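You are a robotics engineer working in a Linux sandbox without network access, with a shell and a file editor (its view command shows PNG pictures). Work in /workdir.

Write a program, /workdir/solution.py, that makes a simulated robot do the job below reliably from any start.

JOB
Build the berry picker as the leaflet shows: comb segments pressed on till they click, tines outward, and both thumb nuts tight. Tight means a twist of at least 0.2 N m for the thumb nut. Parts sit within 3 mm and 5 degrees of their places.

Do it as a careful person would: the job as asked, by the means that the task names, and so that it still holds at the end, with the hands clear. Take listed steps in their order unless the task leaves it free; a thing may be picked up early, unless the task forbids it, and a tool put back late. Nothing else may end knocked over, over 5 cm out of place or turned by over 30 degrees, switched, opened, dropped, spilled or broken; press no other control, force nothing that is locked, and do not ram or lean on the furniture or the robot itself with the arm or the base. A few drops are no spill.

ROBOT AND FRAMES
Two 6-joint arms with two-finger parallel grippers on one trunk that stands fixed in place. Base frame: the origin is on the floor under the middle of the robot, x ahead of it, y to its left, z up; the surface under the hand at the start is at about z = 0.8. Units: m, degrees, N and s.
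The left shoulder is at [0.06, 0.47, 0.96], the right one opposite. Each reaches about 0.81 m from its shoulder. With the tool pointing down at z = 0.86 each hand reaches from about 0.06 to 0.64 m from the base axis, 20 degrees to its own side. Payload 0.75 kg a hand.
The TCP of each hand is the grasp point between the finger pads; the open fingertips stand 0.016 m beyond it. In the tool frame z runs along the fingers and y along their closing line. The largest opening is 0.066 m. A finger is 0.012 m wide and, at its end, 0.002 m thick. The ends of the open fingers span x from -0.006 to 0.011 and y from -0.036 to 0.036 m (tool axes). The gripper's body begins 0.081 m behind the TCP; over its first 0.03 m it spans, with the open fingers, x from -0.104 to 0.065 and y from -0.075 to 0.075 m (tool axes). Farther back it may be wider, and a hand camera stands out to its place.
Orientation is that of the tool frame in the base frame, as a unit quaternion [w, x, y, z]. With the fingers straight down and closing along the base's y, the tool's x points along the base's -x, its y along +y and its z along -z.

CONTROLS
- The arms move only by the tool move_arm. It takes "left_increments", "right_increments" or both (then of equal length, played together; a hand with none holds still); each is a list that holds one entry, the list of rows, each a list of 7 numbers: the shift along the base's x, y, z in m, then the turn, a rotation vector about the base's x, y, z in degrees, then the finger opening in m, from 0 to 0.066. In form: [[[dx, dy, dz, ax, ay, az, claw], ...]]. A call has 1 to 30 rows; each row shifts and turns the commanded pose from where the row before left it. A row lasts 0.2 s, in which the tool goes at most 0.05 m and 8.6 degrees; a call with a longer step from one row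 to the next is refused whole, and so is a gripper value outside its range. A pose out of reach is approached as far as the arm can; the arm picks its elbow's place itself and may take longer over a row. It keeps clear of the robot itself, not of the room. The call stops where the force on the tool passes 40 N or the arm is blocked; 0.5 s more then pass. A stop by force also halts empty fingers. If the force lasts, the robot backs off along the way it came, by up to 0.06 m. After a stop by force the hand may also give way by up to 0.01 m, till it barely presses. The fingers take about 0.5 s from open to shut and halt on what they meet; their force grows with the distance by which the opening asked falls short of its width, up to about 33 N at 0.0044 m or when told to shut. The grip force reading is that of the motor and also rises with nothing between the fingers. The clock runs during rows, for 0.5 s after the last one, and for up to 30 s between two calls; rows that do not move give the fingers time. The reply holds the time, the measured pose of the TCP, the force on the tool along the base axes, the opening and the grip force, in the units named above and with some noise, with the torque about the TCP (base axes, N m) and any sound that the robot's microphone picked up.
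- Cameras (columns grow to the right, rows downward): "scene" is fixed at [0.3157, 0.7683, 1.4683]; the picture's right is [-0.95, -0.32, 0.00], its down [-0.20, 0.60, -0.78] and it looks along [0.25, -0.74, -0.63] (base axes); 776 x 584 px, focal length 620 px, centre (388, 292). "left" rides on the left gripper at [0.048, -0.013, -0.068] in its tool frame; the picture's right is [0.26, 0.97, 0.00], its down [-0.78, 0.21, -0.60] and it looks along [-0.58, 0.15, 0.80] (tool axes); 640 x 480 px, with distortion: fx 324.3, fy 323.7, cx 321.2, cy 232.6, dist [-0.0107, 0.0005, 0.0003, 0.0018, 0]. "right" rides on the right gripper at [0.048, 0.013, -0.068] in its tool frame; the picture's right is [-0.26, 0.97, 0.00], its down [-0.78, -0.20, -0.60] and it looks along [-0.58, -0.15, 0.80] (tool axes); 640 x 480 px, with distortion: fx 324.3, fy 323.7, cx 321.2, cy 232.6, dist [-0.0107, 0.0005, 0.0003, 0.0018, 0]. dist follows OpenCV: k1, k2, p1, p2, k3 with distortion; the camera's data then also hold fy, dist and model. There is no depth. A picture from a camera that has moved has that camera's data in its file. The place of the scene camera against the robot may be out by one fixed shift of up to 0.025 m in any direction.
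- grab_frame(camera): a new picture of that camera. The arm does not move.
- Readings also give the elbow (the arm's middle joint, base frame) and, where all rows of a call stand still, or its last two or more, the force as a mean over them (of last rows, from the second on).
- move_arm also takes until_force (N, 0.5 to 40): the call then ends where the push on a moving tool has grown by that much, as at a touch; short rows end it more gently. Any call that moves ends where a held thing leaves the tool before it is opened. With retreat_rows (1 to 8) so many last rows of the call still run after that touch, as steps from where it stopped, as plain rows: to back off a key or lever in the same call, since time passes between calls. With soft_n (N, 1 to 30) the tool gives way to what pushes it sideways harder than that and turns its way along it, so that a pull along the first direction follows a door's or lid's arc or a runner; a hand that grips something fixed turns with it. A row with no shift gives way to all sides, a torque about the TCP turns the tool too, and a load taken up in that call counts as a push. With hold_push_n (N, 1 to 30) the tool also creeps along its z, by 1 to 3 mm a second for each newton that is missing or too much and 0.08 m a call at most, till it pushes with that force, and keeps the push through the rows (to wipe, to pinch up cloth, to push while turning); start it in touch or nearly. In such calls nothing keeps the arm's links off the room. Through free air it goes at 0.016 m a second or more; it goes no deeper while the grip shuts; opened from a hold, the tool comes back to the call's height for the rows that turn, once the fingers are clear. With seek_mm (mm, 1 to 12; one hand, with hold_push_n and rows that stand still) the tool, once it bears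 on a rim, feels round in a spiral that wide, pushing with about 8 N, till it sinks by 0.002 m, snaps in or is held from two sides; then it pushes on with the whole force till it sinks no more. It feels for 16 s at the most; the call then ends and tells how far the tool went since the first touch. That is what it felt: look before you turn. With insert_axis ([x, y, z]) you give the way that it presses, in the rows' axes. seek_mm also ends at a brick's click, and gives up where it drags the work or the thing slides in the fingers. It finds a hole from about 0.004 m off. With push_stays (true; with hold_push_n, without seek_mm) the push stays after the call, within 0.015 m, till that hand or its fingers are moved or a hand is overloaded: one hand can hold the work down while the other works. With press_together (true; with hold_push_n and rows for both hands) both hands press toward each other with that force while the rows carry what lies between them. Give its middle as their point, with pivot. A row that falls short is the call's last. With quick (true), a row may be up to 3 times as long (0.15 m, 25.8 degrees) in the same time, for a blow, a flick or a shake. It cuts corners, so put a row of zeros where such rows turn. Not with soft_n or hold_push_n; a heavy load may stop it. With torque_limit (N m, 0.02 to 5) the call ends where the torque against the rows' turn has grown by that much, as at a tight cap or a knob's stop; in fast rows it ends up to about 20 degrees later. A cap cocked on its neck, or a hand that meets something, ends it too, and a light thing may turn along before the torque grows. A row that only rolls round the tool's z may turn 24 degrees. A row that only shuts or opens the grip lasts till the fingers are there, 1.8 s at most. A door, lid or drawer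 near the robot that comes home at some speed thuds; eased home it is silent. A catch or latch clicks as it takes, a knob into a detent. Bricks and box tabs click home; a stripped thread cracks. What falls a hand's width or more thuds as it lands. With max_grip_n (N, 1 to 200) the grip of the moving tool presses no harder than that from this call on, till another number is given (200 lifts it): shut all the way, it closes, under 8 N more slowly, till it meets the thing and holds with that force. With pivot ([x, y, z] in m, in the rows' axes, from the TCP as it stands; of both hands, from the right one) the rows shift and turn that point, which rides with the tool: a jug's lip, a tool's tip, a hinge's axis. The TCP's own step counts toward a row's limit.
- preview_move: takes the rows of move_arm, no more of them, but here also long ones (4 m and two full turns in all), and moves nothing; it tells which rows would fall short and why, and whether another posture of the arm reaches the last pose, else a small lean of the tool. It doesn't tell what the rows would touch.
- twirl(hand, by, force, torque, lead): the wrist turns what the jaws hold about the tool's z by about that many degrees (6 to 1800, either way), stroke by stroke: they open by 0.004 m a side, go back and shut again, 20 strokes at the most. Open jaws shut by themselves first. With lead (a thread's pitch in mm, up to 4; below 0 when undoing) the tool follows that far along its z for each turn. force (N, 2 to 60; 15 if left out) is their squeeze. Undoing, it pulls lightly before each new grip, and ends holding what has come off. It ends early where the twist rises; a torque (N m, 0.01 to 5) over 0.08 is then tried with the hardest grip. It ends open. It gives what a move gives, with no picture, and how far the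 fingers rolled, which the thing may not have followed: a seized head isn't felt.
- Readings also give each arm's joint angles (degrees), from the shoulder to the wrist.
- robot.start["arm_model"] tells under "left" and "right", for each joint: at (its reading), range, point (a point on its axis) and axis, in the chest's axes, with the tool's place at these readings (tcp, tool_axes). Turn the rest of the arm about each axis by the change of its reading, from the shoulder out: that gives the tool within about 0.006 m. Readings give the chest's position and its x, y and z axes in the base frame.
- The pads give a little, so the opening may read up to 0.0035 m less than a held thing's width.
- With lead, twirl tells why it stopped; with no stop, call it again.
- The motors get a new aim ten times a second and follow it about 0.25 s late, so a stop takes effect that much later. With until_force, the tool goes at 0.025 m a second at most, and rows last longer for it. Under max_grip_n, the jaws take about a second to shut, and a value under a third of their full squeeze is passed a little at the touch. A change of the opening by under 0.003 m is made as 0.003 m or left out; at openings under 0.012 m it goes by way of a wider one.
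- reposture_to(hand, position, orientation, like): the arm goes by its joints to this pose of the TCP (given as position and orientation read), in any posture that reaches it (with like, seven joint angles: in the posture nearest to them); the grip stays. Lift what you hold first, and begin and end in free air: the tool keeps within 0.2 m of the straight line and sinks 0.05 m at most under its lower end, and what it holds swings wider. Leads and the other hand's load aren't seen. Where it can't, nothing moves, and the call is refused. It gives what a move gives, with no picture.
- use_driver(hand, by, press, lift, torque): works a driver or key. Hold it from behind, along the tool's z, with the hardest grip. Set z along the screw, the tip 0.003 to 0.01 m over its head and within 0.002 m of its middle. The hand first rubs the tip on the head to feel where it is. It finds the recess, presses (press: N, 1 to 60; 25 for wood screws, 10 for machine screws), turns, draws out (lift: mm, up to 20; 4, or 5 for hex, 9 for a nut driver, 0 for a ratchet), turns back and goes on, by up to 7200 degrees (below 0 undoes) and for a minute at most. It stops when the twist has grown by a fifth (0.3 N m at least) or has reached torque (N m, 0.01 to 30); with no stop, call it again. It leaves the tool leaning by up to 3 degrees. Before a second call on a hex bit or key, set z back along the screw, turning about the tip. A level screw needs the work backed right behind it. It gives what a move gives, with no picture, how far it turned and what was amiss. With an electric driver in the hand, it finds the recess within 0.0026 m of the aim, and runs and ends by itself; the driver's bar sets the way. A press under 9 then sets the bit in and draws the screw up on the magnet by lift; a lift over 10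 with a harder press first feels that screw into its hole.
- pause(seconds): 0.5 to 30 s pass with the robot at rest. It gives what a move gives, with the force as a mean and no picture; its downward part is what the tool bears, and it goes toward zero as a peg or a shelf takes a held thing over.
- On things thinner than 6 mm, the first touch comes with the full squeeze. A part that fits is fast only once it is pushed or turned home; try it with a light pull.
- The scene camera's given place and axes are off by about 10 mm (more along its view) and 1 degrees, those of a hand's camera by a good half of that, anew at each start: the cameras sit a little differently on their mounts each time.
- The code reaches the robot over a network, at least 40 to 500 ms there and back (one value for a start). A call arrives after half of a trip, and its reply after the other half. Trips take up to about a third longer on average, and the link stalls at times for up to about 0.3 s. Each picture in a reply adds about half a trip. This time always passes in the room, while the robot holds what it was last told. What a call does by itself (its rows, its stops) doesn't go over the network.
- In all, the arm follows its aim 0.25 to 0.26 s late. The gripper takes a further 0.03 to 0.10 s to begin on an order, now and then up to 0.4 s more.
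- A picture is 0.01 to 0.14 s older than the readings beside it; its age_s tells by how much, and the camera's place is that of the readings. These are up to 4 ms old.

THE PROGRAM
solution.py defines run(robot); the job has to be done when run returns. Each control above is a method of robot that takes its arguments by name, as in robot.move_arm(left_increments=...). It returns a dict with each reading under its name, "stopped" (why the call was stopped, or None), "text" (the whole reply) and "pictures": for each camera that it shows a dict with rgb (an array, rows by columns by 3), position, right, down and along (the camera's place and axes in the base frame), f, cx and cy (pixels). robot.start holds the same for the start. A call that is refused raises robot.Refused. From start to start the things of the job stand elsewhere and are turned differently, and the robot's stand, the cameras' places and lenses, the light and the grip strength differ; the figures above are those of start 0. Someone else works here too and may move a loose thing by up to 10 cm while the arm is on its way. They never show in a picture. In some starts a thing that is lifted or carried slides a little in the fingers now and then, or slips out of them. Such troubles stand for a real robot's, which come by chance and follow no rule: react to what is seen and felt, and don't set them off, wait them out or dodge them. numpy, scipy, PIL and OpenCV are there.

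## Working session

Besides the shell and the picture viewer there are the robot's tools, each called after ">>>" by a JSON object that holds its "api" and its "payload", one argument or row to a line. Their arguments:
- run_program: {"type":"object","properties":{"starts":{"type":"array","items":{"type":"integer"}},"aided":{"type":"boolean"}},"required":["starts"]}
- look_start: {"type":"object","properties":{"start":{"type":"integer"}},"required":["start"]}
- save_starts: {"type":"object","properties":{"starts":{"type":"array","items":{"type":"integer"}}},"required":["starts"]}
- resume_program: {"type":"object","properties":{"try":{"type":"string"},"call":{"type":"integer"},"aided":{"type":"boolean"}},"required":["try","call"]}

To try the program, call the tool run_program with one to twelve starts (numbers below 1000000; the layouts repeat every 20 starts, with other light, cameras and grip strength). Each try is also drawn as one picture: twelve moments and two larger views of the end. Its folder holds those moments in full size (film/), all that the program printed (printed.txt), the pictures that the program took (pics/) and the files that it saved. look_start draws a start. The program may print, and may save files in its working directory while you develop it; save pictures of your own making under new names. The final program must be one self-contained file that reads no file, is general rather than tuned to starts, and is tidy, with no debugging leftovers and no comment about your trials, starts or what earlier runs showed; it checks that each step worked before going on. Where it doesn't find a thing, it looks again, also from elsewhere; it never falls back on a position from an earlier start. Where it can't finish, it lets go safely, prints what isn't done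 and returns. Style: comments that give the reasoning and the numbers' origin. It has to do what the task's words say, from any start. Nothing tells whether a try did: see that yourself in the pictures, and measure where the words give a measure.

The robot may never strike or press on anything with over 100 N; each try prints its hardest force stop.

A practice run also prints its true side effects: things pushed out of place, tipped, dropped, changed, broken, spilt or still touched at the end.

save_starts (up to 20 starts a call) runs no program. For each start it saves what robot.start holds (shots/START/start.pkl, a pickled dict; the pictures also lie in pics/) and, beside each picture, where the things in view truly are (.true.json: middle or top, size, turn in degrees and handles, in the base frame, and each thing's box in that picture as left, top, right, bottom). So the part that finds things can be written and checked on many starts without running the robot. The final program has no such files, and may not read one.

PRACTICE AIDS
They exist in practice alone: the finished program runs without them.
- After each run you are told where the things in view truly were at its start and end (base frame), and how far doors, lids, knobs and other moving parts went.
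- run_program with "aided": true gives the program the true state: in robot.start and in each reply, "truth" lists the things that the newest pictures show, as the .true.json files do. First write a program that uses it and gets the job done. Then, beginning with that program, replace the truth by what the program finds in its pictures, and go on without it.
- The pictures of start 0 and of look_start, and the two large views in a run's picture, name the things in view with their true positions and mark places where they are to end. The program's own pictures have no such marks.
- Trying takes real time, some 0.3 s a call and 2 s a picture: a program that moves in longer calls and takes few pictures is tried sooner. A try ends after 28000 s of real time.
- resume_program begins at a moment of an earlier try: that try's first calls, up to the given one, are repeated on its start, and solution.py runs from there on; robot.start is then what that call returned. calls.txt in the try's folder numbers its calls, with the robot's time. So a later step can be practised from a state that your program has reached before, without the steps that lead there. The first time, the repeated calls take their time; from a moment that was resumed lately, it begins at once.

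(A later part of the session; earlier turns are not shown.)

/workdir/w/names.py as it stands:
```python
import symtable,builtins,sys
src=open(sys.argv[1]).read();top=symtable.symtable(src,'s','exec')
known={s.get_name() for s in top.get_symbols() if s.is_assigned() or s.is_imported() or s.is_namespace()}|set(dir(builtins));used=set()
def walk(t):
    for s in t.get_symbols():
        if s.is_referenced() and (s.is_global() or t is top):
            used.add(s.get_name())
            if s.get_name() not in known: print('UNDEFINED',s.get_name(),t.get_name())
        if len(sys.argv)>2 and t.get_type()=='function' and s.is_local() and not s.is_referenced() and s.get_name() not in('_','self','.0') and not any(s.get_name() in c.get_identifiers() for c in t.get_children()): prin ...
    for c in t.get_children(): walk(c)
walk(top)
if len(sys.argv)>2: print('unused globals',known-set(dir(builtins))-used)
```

```bash
cd /workdir && ls && ls src w | head -150 && wc -l src/* && cat w/r17.py && cat w/mk.sh
```

```text
pics
runs
shots
solution.py
src
src_ctx10
src_ctx11
src_ctx12
src_ctx6
src_ctx8a
src_ctx9a
start0
w
src:
a_geom.py
b_shape.py
c_pic.py
c_zparts.py
d_arm.py
e_plan.py
f_find.py
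g_bench.py
h_act.py
i_job.py
y_head.txt
z_run.py

w:
a.png
b.png
ba.py
base.py
both.sh
cal.pkl
chk040.py
d1.txt
d2.txt
dev.py
dry.py
e60.py
e61.py
ed.py
eng.py
final.py
final_v1.py
final_v2.py
floor7.pkl
h_act_old.txt
hov.pkl
kin.py
lay.py
lf0.png
lf1.png
lf10.png
lf2.png
lf3.png
lf4.png
lf5.png
lf6.png
lf7.png
lf8.png
lf9.png
lg.sh
mask7.pkl
mc13.pkl
mc13.py
mc14.py
mk.sh
models0.py
mont.py
mounts.pkl
mounts2.pkl
names.py
nuts.py
o1.txt
o2.txt
plan.txt
pnp.py
pv.py
r1.py
r10.py
r11.py
r12.py
r13.py
r14.py
r15.py
r16.py
r17.py
r2.py
r3.py
r4.py
r5.py
r6.py
r7.py
r8.py
r9.py
sc0.png
sc1.png
sc2.png
st.py
sv.py
t1.py
t10.py
t11.py
t12.py
t13.py
t14.py
t15.py
t16.py
t17.py
t18.py
t19.py
t2.py
t20.py
t21.py
t22.py
t23.py
t24.py
t25.py
t26.py
t27.py
t28.py
t29.py
t3.py
t30.py
t31.py
t32.py
t33.py
t34.py
t35.py
t36.py
t37.py
t38.py
t39.py
t4.py
t40.py
t41.py
t42.py
t43.py
t44.py
t45.py
t46.py
t47.py
t48.py
t49.py
t5.py
t50.py
t51.py
t52.py
t53.py
t54.py
t55.py
t56.py
t57.py
t58.py
t59.py
t6.py
t60.py
t61.py
t62.py
t63.py
t7.py
t70.py
    99 src/a_geom.py
   152 src/b_shape.py
   200 src/c_pic.py
   214 src/c_zparts.py
   352 src/d_arm.py
   405 src/e_plan.py
   140 src/f_find.py
   414 src/g_bench.py
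   444 src/h_act.py
   228 src/i_job.py
     9 src/y_head.txt
    12 src/z_run.py
  2669 total


@quiet
def run(robot):
    robot = Tap(robot); n = int(os.getcwd().split('start')[-1]); dice = np.random.default_rng(n); res = []
    b = BENCH[0] = Builder(robot); b.chance = dice
    try:
        b.get_ready()
        robot.grab_frame(camera='scene'); b.truth0 = robot.truth_now
        b.F = [F for c in robot.calls for F in truths(c['r'].get('truth') or [], 'picker floor')][0]
        checkpoint(b, 'ready')
        for kind in ('nut', 'comb', 'bar', 'gate', ('side', 'back')[n % 2]):
            try:
                part = min(b.loose(kind), key=lambda p: abs(p.T[1, 3]))
                if kind in SLOTS:
                    st = b.station(part); spots, prices = free_spots(rests_of(kind)[-1], b.board.T, b.besides(part) + b.spaces() + [part])
                    spot = spots[np.argmin(prices + 8 * np.linalg.norm(spots[:, :2, 3] - (0, part.T[1, 3] * .6), axis=1))]
                    carry = plan_carry(b.arms, st, st)
                    if not carry: continue
                    arm = carry.arm; b.pick(part, carry)
                    b.go(arm, arm.joints_for(pose(np.r_[spot[:2, 3], .025], part.T[:3, :3] @ rot((X if kind == 'side' else Y) * 25 * DEG)) @ inv(part.T) @ carry.start @ inv(arm.hold)))
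                    part.T, part.lost, arm.load = arm.tool @ arm.hold, True, None
                    b.squeeze(arm, OPEN); b.lift(arm, .05); b.find_again(part)
                for k in range(3 if kind == 'gate' else 2 if kind in SLOTS else 1):
                    part = max(b.loose(kind), key=lambda p: tilt_of(p.T) - abs(p.T[1, 3])); known = list(b.parts)
                    at = apply(part.T, part.shape.middle); b.push_out(part)
                    new = [p for p in b.loose(kind) if p not in known]
                    print('RESULT', kind, round(tilt_of(part.T) / DEG), new and (((apply(new[0].T, part.shape.middle) - at) / MM).round(), round(yaw_of(new[0].T @ inv(part.T)) / DEG), round(tilt_of(new[0].T) / DEG)))
            except (Trouble, ValueError) as e:
                print('RESULT', kind, 'TROUBLE', e); on_trouble(b); b.recover(1)
    except (Trouble, SystemExit) as e: print('END', e)
    b.hands_clear()
    print('.\n.\n.')
#!/bin/bash
# usage: mk.sh extra.py...  -> solution.py
cd /workdir; cat src/[a-x]_*.py "$@" > solution.py; python -c "import ast;ast.parse(open('solution.py').read())"
python w/names.py solution.py
```

```bash
cd /workdir && cat src/y_head.txt src/a_geom.py src/b_shape.py src/c_pic.py
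```

```text
"""Builds the berry picker in the leaflet's order: six comb segments, the clamp bar, both sides,
the back, the gate, the handle plate (called lid here) and two thumb nuts.

The holes leave a millimetre or less of play, while the arms are read wrong by several. So all is
measured with the hands' own cameras, by fitting models of the parts' edges to their pictures:
first the floor from all round, which tells each arm's errors, then the loose parts, and before
each fitting the held part together with the floor, so that the remaining errors drop out.
Each step is checked by sight, by sound or by twist, and is tried again if it has not worked.
"""
import functools
import itertools

import cv2
import numpy as np
from scipy.optimize import linprog
from scipy.spatial import ConvexHull
from scipy.spatial.transform import Rotation

# ---------------------------------------------------------------------------
# Poses are 4 x 4 matrices; lengths in m and angles in rad unless a name or
# a factor (MM, DEG) says otherwise.
# ---------------------------------------------------------------------------
MM = 1e-3
DEG = np.pi / 180
X, Y, Z = np.eye(3)


def rot(vector):
    return cv2.Rodrigues(np.asarray(vector, float))[0]


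def rotvec(matrix):
    return Rotation.from_matrix(matrix[:3, :3]).as_rotvec()


def pose(at=(0, 0, 0), turn=None):
    T = np.eye(4)
    T[:3, 3] = at
    if turn is not None:
        T[:3, :3] = turn
    return T


def flat(x, y, z, yaw=0.0):
    return pose((x, y, z), rot(Z * yaw))


def inv(T):
    return pose(-T[:3, :3].T @ T[:3, 3], T[:3, :3].T)


def apply(T, points):
    return np.asarray(points) @ T[:3, :3].T + T[:3, 3]


def shifted(T, by):
    moved = T.copy()
    moved[..., :3, 3] += by
    return moved


def nudge(T, step):
    """T shifted by step[:3] and turned by step[3:], both in its own axes."""
    return T @ pose(step[:3], rot(step[3:]))


def between(A, B):
    """The step with which nudge takes A to B."""
    D = inv(A) @ B
    return np.r_[D[:3, 3], rotvec(D)]


def adjoint(T):
    """Turns a small step in T's own axes into the same step in T's parent frame."""
    A = np.zeros((6, 6))
    A[:3, :3] = A[3:, 3:] = T[:3, :3]
    A[:3, 3:] = np.cross(T[:3, 3], T[:3, :3].T).T
    return A


def yaw_of(T):
    return np.arctan2(T[1, 0] - T[0, 1], T[0, 0] + T[1, 1])


def tilt_of(T):
    return np.arccos(np.clip(T[2, 2], -1, 1))


def wrap(angle):
    return (angle + np.pi) % (2 * np.pi) - np.pi


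def unit(v):
    return v / np.maximum(np.linalg.norm(v, axis=-1, keepdims=True), 1e-12)


def spread(shift_mm, turn_deg):
    """Covariance of a pose from the standard deviations of its six numbers."""
    return np.diag(np.r_[np.ones(3) * shift_mm * MM, np.ones(3) * turn_deg * DEG] ** 2)


def lying_doubt(T, shift_mm, turn_deg):
    """Covariance of the pose T of a thing that may have slid and turned on a level top.
    Unless it stands upright, its height and its tilt are in doubt as well."""
    height, tilt = (0.2, 0.2) if tilt_of(T) < 1.5 * DEG else (min(shift_mm, 1.0), min(turn_deg, 2.0))
    A = adjoint(pose(turn=T[:3, :3].T))
    return A @ spread((shift_mm, shift_mm, height), (tilt, tilt, turn_deg)) @ A.T


# ---------------------------------------------------------------------------
# Models of the parts: points along their edges, and convex solids that hide
# edges from a camera and that the hand has to keep clear of.
# ---------------------------------------------------------------------------
WOOD, RED, YELLOW, BLACK, METAL, HOLE, BOARD, TINE = range(8)
# How much an edge counts in a fit. Bright metal mirrors its ground, which shifts its outline.
TRUST = np.array([1, 1, 1, 1, 0.7, 1, 1, 0.06])


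class Shape:
    """Built in mm, kept in m."""

    def __init__(self):
        self.rows, self.solids, self.corners = [], [], []

    def edge(self, a, b, n1, n2, stuff, pitch=3.0, radius=0.0, count=None):
        """An edge between faces with normals n1 and n2, or (radius) a round bar's flank."""
        a, b = np.array(a, float), np.array(b, float)
        count = count or max(2, int(round(np.linalg.norm(b - a) / pitch)))
        for s in (np.arange(count) + 0.7) / (count + 0.4):
            self.rows.append([*(a + s * (b - a)) * MM, *unit(b - a), *n1, *n2, radius * MM, stuff])

    def ring(self, centre, axis, radius, stuff, count=12):
        """A rim: of a cylinder's end that faces along axis, or of a hole."""
        u = unit(np.cross(axis, X if abs(axis[0]) < 0.9 else Y))
        for angle in (np.arange(count) + 0.5) * 2 * np.pi / count:
            out = rot(np.array(axis) * angle) @ u
            self.rows.append([*(centre + radius * out) * MM, *np.cross(axis, out), *axis, *out, 0, stuff])

    def solid(self, outline, axis, low, high):
        """A convex prism; outline runs anticlockwise round the axis (0, 1 or 2)."""
        u, v, w = np.roll(np.eye(3), -axis - 1, axis=0)
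        ring = np.array(outline, float) @ [u, v]
        normals = unit(np.cross(np.roll(ring, -1, axis=0) - ring, w))
        self.solids.append((np.vstack([normals, w, -w]),
                            np.r_[(normals * ring).sum(1), high, -low] * MM))
        self.corners.append(np.vstack([ring + low * w, ring + high * w]) * MM)

    def prism(self, outline, axis, low, high, stuff, pieces=None, pitch=3.0):
        """A prism with its edges; pieces splits an outline that is not convex."""
        u, v, w = np.roll(np.eye(3), -axis - 1, axis=0)
        ring = np.array(outline, float) @ [u, v]
        normals = unit(np.cross(np.roll(ring, -1, axis=0) - ring, w))
        for i, (a, b) in enumerate(zip(ring, np.roll(ring, -1, axis=0))):
            self.edge(a + low * w, b + low * w, normals[i], -w, stuff, pitch)
            self.edge(a + high * w, b + high * w, normals[i], w, stuff, pitch)
            if np.cross(normals[i - 1], normals[i]) @ w > 0:
                self.edge(a + low * w, a + high * w, normals[i - 1], normals[i], stuff, pitch)
        for piece in pieces or [outline]:
            self.solid(piece, axis, low, high)

    def box(self, xs, ys, zs, stuff, pitch=3.0):
        outline = [(xs[0], ys[0]), (xs[1], ys[0]), (xs[1], ys[1]), (xs[0], ys[1])]
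        self.prism(outline, 2, *zs, stuff, pitch=pitch)

    def bar(self, centre, axis, low, high, radius, stuff, pitch=3.0, cone=0.0):
        """A round bar along an axis; its last stretch of length cone tapers."""
        u, v, w = np.roll(np.eye(3), -axis - 1, axis=0)
        c = centre[0] * u + centre[1] * v
        for side in (-1, 1):
            self.edge(c + low * w, c + (high - cone) * w, w, w, stuff, pitch, side * radius)
        angles = np.arange(8) * np.pi / 4
        self.solid(np.c_[np.cos(angles), np.sin(angles)] * radius + centre, axis, low, high)

    def lump(self, corners, stuff, pitch=3.0):
        """The convex body round some corners."""
        corners = np.array(corners, float)
        hull = ConvexHull(corners)
        normals = hull.equations[:, :3]
        for i, k in itertools.product(range(len(normals)), range(3)):
            j = hull.neighbors[i, k]
            if i < j and normals[i] @ normals[j] < 0.95:
                self.edge(*corners[np.delete(hull.simplices[i], k)], normals[i], normals[j], stuff, pitch)
        self.solids.append((normals, -hull.equations[:, 3] * MM))
        self.corners.append(corners * MM)

    def add(self, other, T):
        rows = np.array(other.rows)
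        turned = (rows[:, :12].reshape(-1, 4, 3) @ T[:3, :3].T).reshape(-1, 12)
        turned[:, :3] += T[:3, 3]
        self.rows += np.c_[turned, rows[:, 12:]].tolist()
        self.solids += [(n @ T[:3, :3].T, b + n @ T[:3, :3].T @ T[:3, 3]) for n, b in other.solids]
        self.corners += [apply(T, c) for c in other.corners]

    def done(self):
        rows = np.array(self.rows)
        self.points, self.tangents = rows[:, 0:3], rows[:, 3:6]
        self.n1, self.n2, self.radius = rows[:, 6:9], rows[:, 9:12], rows[:, 12]
        self.stuff = rows[:, 13].astype(int)
        # All solids get the same number of faces, so that they are tested in one go.
        most = max(len(b) for _, b in self.solids)
        self.faces = np.array([np.resize(n, (most, 3)) for n, _ in self.solids])
        self.offsets = np.array([np.resize(b, most) for _, b in self.solids])
        self.hull = np.vstack(self.corners)
        self.probes = np.vstack([self.hull, (self.points + np.cross(self.tangents, (0.6, 0.64, 0.48))
                                             * self.radius[:, None])[::2]])
        self.low, self.high = self.hull.min(0), self.hull.max(0)
        self.middle, self.span = (self.low + self.high) / 2, np.linalg.norm(self.high - self.low) / 2
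        return self

    def outline(self, eye):
        """Edge points as seen from eye: place, way out of the part, and whether
        the point is on the outline (else on a crease) and faces the eye at all."""
        view = unit(eye - self.points)
        across = unit(np.cross(self.tangents, view))
        points = self.points + across * self.radius[:, None]
        f1, f2 = (self.n1 * view).sum(1), (self.n2 * view).sum(1)
        is_round, is_hole = self.radius != 0, self.stuff == HOLE
        out = np.where(is_round[:, None], across * np.sign(self.radius)[:, None], self.n1 + self.n2)
        out[is_hole] = self.n2[is_hole]
        rim = is_round | is_hole | (np.minimum(f1, f2) < 0)
        seen = np.where(is_hole, f1 > 0.3, is_round | (np.maximum(f1, f2) > 0.03))
        return points, across * np.sign((across * out).sum(1))[:, None], rim, seen

    def hides(self, points, eye, slack=0.3 * MM):
        """Which of the lines from points to eye pass through the part."""
        start = np.einsum('sfk,nk->nsf', self.faces, points) - self.offsets + slack
        end = self.faces @ eye - self.offsets + slack
        with np.errstate(divide='ignore', invalid='ignore'):
            cross = start / (start - end)
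        enter = np.where(start > 0, np.where(end < 0, cross, 2.0), 0.0).max(2)
        leave = np.where((start <= 0) & (end > 0), cross, 1.0).min(2)
        return (enter < leave).any(1)

    def heights(self, T, points):
        """How high the part at pose T reaches where the points lie, seen from above."""
        normals = self.faces @ T[:3, :3].T
        slack = self.offsets + normals @ T[:3, 3] - np.einsum('sfk,nk->nsf', normals[..., :2], points[:, :2])
        upward = normals[..., 2]
        tops = np.where(upward > 0.01, slack / np.maximum(upward, 0.01), np.inf).min(2)
        return np.where((upward * tops[..., None] < slack + 1e-6).all(2), tops, -np.inf).max(1)

    def distance(self, points, far):
        """About how far the nearest of the points lies outside the part, up to far."""
        points = points[((points > self.low - far) & (points < self.high + far)).all(1)]
        return (self.faces @ points.T - self.offsets[..., None]).max(1).min(initial=far)


def clearance(a, A, b, B, far=20 * MM):
    """About how far shape a at pose A is from shape b at pose B, up to far."""
    D = inv(A) @ B
    if np.linalg.norm(apply(D, b.middle) - a.middle) > a.span + b.span + far:
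        return far
    return min(a.distance(apply(D, b.probes), far), b.distance(apply(inv(D), a.probes), far))



def overlap(a, A, b, B):
    """Whether the two shapes would have to pass through each other."""
    cores = apply(inv(A) @ B, [corners.mean(0) for corners in b.corners])
    return clearance(a, A, b, B) < -3 * MM or a.distance(cores, 1 * MM) < -1 * MM

# ---------------------------------------------------------------------------
# Pictures, and fitting a model's edges to them.
# ---------------------------------------------------------------------------
class Picture:
    def __init__(self, data):
        self.rgb = np.asarray(data['rgb'])
        self.smooth = cv2.GaussianBlur(self.rgb.astype(np.float32), (0, 0), 0.6)
        self.f = np.array([data['f'], data.get('fy', data['f'])])
        self.centre = np.array([data['cx'], data['cy']])
        self.dist = np.array(data.get('dist', np.zeros(5)), float)
        u, _, vt = np.linalg.svd(np.c_[data['right'], data['down'], data['along']])
        self.told = pose(data['position'], u @ vt)
        self.free = np.ones(self.rgb.shape[:2], bool)           # not covered by the fingers
        self.claimed = np.zeros(self.rgb.shape[:2], np.uint8)   # on an edge of something known

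    def project(self, points):
        """Pixels of points that are given in the camera's axes."""
        xy = points[..., :2] / np.maximum(points[..., 2:], 5 * MM)
        x, y = np.moveaxis(np.clip(xy, -2, 2), -1, 0)
        k1, k2, p1, p2, k3 = self.dist
        r2 = x * x + y * y
        k = 1 + r2 * (k1 + r2 * (k2 + r2 * k3))
        return np.stack([x * k + 2 * p1 * x * y + p2 * (r2 + 2 * x * x),
                         y * k + 2 * p2 * x * y + p1 * (r2 + 2 * y * y)], -1) * self.f + self.centre

    def shows(self, pixels, border=3):
        height, width = self.free.shape
        u, v = np.moveaxis(np.round(pixels).astype(int), -1, 0)
        inside = (u >= border) & (u < width - border) & (v >= border) & (v < height - border)
        return inside & self.free[v.clip(0, height - 1), u.clip(0, width - 1)]

    def sample(self, pixels, image=None):
        pixels = pixels.astype(np.float32)
        return cv2.remap(self.smooth if image is None else image, pixels[..., 0], pixels[..., 1],
                         cv2.INTER_CUBIC, borderMode=cv2.BORDER_REPLICATE)


def hues(rgb):
    """log(R/G) and log(G/B), which a shadow leaves alone; the 12 calms the noise in the dark."""
    logs = np.log(np.maximum(rgb, 0) + 12)
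    return logs[..., 0] - logs[..., 1], logs[..., 1] - logs[..., 2], logs.mean(-1)


def soft(value, low, high):
    return np.clip((value - low) / (high - low), 0, 1)


def likeness(stuff, inner, outer):
    """How well (0.1 to 1) the colours on the two sides of an outline suit the part's stuff."""
    (u1, v1, l1), (u0, v0, l0) = hues(inner), hues(outer)
    glare = soft(l1 - l0, 0.1, 0.3) * soft(inner.min(-1), 140, 190)
    dark = soft(inner.max(-1), 200, 150) * (0.5 + 0.5 * soft(l0 - l1, -0.1, 0.1))
    grey = soft(v0 - u0 - v1 + u1, 0.06, 0.16) * soft(np.abs(u1) + np.abs(v1), 0.22, 0.14) * soft(l1, 5.55, 5.4)
    suits = np.choose(stuff, [
        soft(u1 - u0 + 0.3 * (v1 - v0), -0.02, 0.1) * soft(u1, 0.6, 0.4),    # wood
        soft(u1 - u0, 0.03, 0.25) * soft(u1, 0.15, 0.35),                    # red
        np.maximum(soft(v1 - v0, 0.03, 0.2) * soft(v1, 0.15, 0.35), glare),  # yellow, brass
        np.maximum(dark, grey),                                              # black, grey in the sun
        np.ones_like(u1),                                                    # metal mirrors anything
        soft(l0 - l1, 0.0, 0.2),                                             # hole
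        soft(u0 - u1, 0.0, 0.08),                                            # green board
        np.ones_like(u1)])                                                   # tine
    return 0.1 + 0.9 * suits


def visible_edges(picture, shape, T, others=()):
    """The model's edge points that the picture can show, for the model at T in the camera's axes.
    others are (shape, pose in the camera's axes) of things that may stand in the way."""
    eye = inv(T)[:3, 3]
    points, out, rim, seen = shape.outline(eye)
    in_camera = apply(T, points)
    pixels = picture.project(in_camera)
    keep = np.flatnonzero(seen & picture.shows(pixels) & (in_camera[:, 2] > 15 * MM))
    keep = keep[~shape.hides(points[keep], eye)]
    for other, U in others:
        back = inv(U)
        keep = keep[~other.hides(apply(back, in_camera[keep]), back[:3, 3], slack=-0.5 * MM)]
    along = picture.project(apply(T, points[keep] + shape.tangents[keep] * 0.2 * MM)) - pixels[keep]
    normal = unit(along)[:, ::-1] * (1, -1)
    outward = picture.project(apply(T, points[keep] + out[keep] * 0.2 * MM)) - pixels[keep]
    normal *= np.where((normal * outward).sum(1) < 0, -1, 1)[:, None]
    return keep, points[keep], pixels[keep], normal, rim[keep]


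def edge_profiles(picture, pixels, normal, stuff, rim, reach):
    """Along each point's normal, at whole pixels from -reach to reach: how much there is an
    edge (0 to 1, only at the steepest places), and where exactly it lies."""
    steps = np.arange(-reach - 3, reach + 4)
    line = pixels[:, None] + normal[:, None] * steps[:, None]
    aside = normal[:, None, ::-1] * (1.2, -1.2)
    before, here, after = (picture.sample(line + k * aside) for k in (-1, 0, 1))
    colour = (before + here + after) / 3
    slope = np.linalg.norm(colour[:, 2:] - colour[:, :-2], axis=2) / 2
    left, middle, right = slope[:, 1:-3], slope[:, 2:-2], slope[:, 3:-1]
    peak = (middle > left) & (middle >= right) & picture.shows(line[:, 3:-3], 2)
    where = steps[3:-3] + np.clip(0.5 * (left - right) / np.minimum(left - 2 * middle + right, -1e-6), -0.5, 0.5)
    # An edge that crosses the model's edge at an angle is not that edge.
    skew = np.linalg.norm(after - before, axis=2)[:, 3:-3] / 2.4
    contrast = middle / (2.0 + 0.03 * colour[:, 3:-3].mean(2))
    worth = peak * contrast ** 2 / (1 + contrast ** 2) * soft(skew / (middle + 1), 0.7, 0.3)
    worth *= 1 - 0.7 * picture.sample(line[:, 3:-3], picture.claimed)
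    suits = likeness(stuff[:, None], colour[:, 1:-5], colour[:, 5:-1])
    return worth * np.where(rim[:, None], suits, 0.7), where


def pixel_slopes(picture, T, points, normal):
    """How far each edge point moves along its normal for a small step of T."""
    p = apply(T, points)
    n = normal * picture.f
    g = np.c_[n, -(n * p[:, :2]).sum(1) / p[:, 2]] / p[:, 2:] @ T[:3, :3]
    return np.c_[g, np.cross(points, g)]


class Fit:
    """A model's pose in the camera's axes (T), what the picture alone tells about it (info,
    with pull, the gradient at T), and the share of the edge points in view that were met (score).
    count is the number of these points, and firm that of those which are not on tines."""

    def __init__(self, T, stuff, score=0.0, info=np.zeros((6, 6)), pull=np.zeros(6)):
        self.T, self.score, self.info, self.pull = T, score, info, pull
        self.count, self.firm = len(stuff), np.sum(stuff != TINE)


# Edges are found to about 0.4 px, but neighbours err alike; so each counts as 1.2 px.
EDGE_NOISE = 1.2


def refine(picture, shape, T, guess, covariance, others=(), widths=(3.0, 1.8, 1.1, 0.8)):
    """Draws the model from T onto the nearest edges, ever more narrowly."""
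    prior = np.linalg.inv(covariance)
    for width in widths:
        keep, points, pixels, normal, rim = visible_edges(picture, shape, T, others)
        if len(keep) < 8:
            return Fit(guess, shape.stuff[keep])
        worth, where = edge_profiles(picture, pixels, normal, shape.stuff[keep], rim, int(2.5 * width) + 1)
        J = pixel_slopes(picture, T, points, normal)
        gone, step = between(guess, T), np.zeros(6)
        for _ in range(5):
            miss = where - (J @ step)[:, None]
            share = worth * np.exp(-0.5 * (miss / width) ** 2)
            met = share.max(1)
            share *= TRUST[shape.stuff[keep], None] / (share.sum(1, keepdims=True) + 0.15)
            info = (J.T * share.sum(1)) @ J / EDGE_NOISE ** 2
            pull = J.T @ (share * miss).sum(1) / EDGE_NOISE ** 2
            change = np.linalg.solve(info + prior, pull - prior @ (gone + step))
            step += change
        T = nudge(T, step)
    score = np.average(met, weights=np.sqrt(TRUST[shape.stuff[keep]]))
    return Fit(T, shape.stuff[keep], score, info, pull - info @ change)


def fit(picture, shape, guess, covariance, others=(), tries=3):
    """The best pose near a guess. Many poses that the guess allows are scored against the edge
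    profiles, the best ones are bred on, and the winners are refined."""
    keep, points, pixels, normal, rim = visible_edges(picture, shape, guess, others)
    if len(keep) < 8:
        return Fit(guess, shape.stuff[keep])
    rng = np.random.default_rng(len(keep))
    some = rng.permutation(len(keep))[:260]
    root = np.linalg.cholesky(covariance)
    J = pixel_slopes(picture, guess, points[some], normal[some]) @ root
    reach = int(np.clip(2.8 * np.percentile(np.linalg.norm(J, axis=1), 85), 5, 70))
    worth, _ = edge_profiles(picture, pixels[some], normal[some], shape.stuff[keep[some]], rim[some], reach)
    # In these axes the guess is a unit ball, and gain tells the pixels moved for a unit step.
    _, gain, axes = np.linalg.svd(J / np.sqrt(len(some)), full_matrices=False)
    J, root = J @ axes.T, root @ axes.T
    offsets = np.arange(-reach, reach + 1)
    rows = np.arange(len(some))
    crowd = rng.normal(size=(2500, 6)) * np.where(gain > 2, 1.2, 0.3)
    for width in (4.0, 3.0, 2.2, 1.6, 1.2):
        bell = np.exp(-0.5 * (np.arange(-10, 11) / width) ** 2)
        padded = np.pad(worth, ((0, 0), (10, 10)))
        near = np.max([padded[:, i:i + len(offsets)] * b for i, b in enumerate(bell) if b > 0.05], axis=0)
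        near[:, [0, -1]] = 0
        cells = np.clip(np.rint(crowd @ J.T).astype(int) + reach, 0, 2 * reach)
        scores = near[rows, cells].mean(1) - 0.004 * (crowd ** 2).sum(1)
        best = distinct(crowd[np.argsort(-scores)[:300]], gain, 1.5 * width, 10)
        jitter = rng.normal(size=(len(best), 90, 6)) * np.minimum(0.5 * width / gain, 0.5)
        jitter[:, 0] = 0
        crowd = (best[:, None] + jitter).reshape(-1, 6)
    fits = [refine(picture, shape, nudge(guess, root @ c), guess, covariance, others)
            for c in distinct(best, gain, 3.0, tries)]
    for f in fits:      # a pose must not gain by hiding the edges that don't suit it
        f.score *= min(f.count / len(keep), 1)
    return max(fits, key=lambda f: f.score - 0.004 * surprise(between(guess, f.T), covariance))


def distinct(crowd, gain, pixels, most):
    """The first few of the crowd that lie that many pixels from each other."""
    kept = []
    while len(crowd) and len(kept) < most:
        kept.append(crowd[0])
        crowd = crowd[np.linalg.norm((crowd - crowd[0]) * gain, axis=1) > pixels]
    return np.array(kept)


def surprise(step, covariance):
    return step @ np.linalg.solve(covariance, step)
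```

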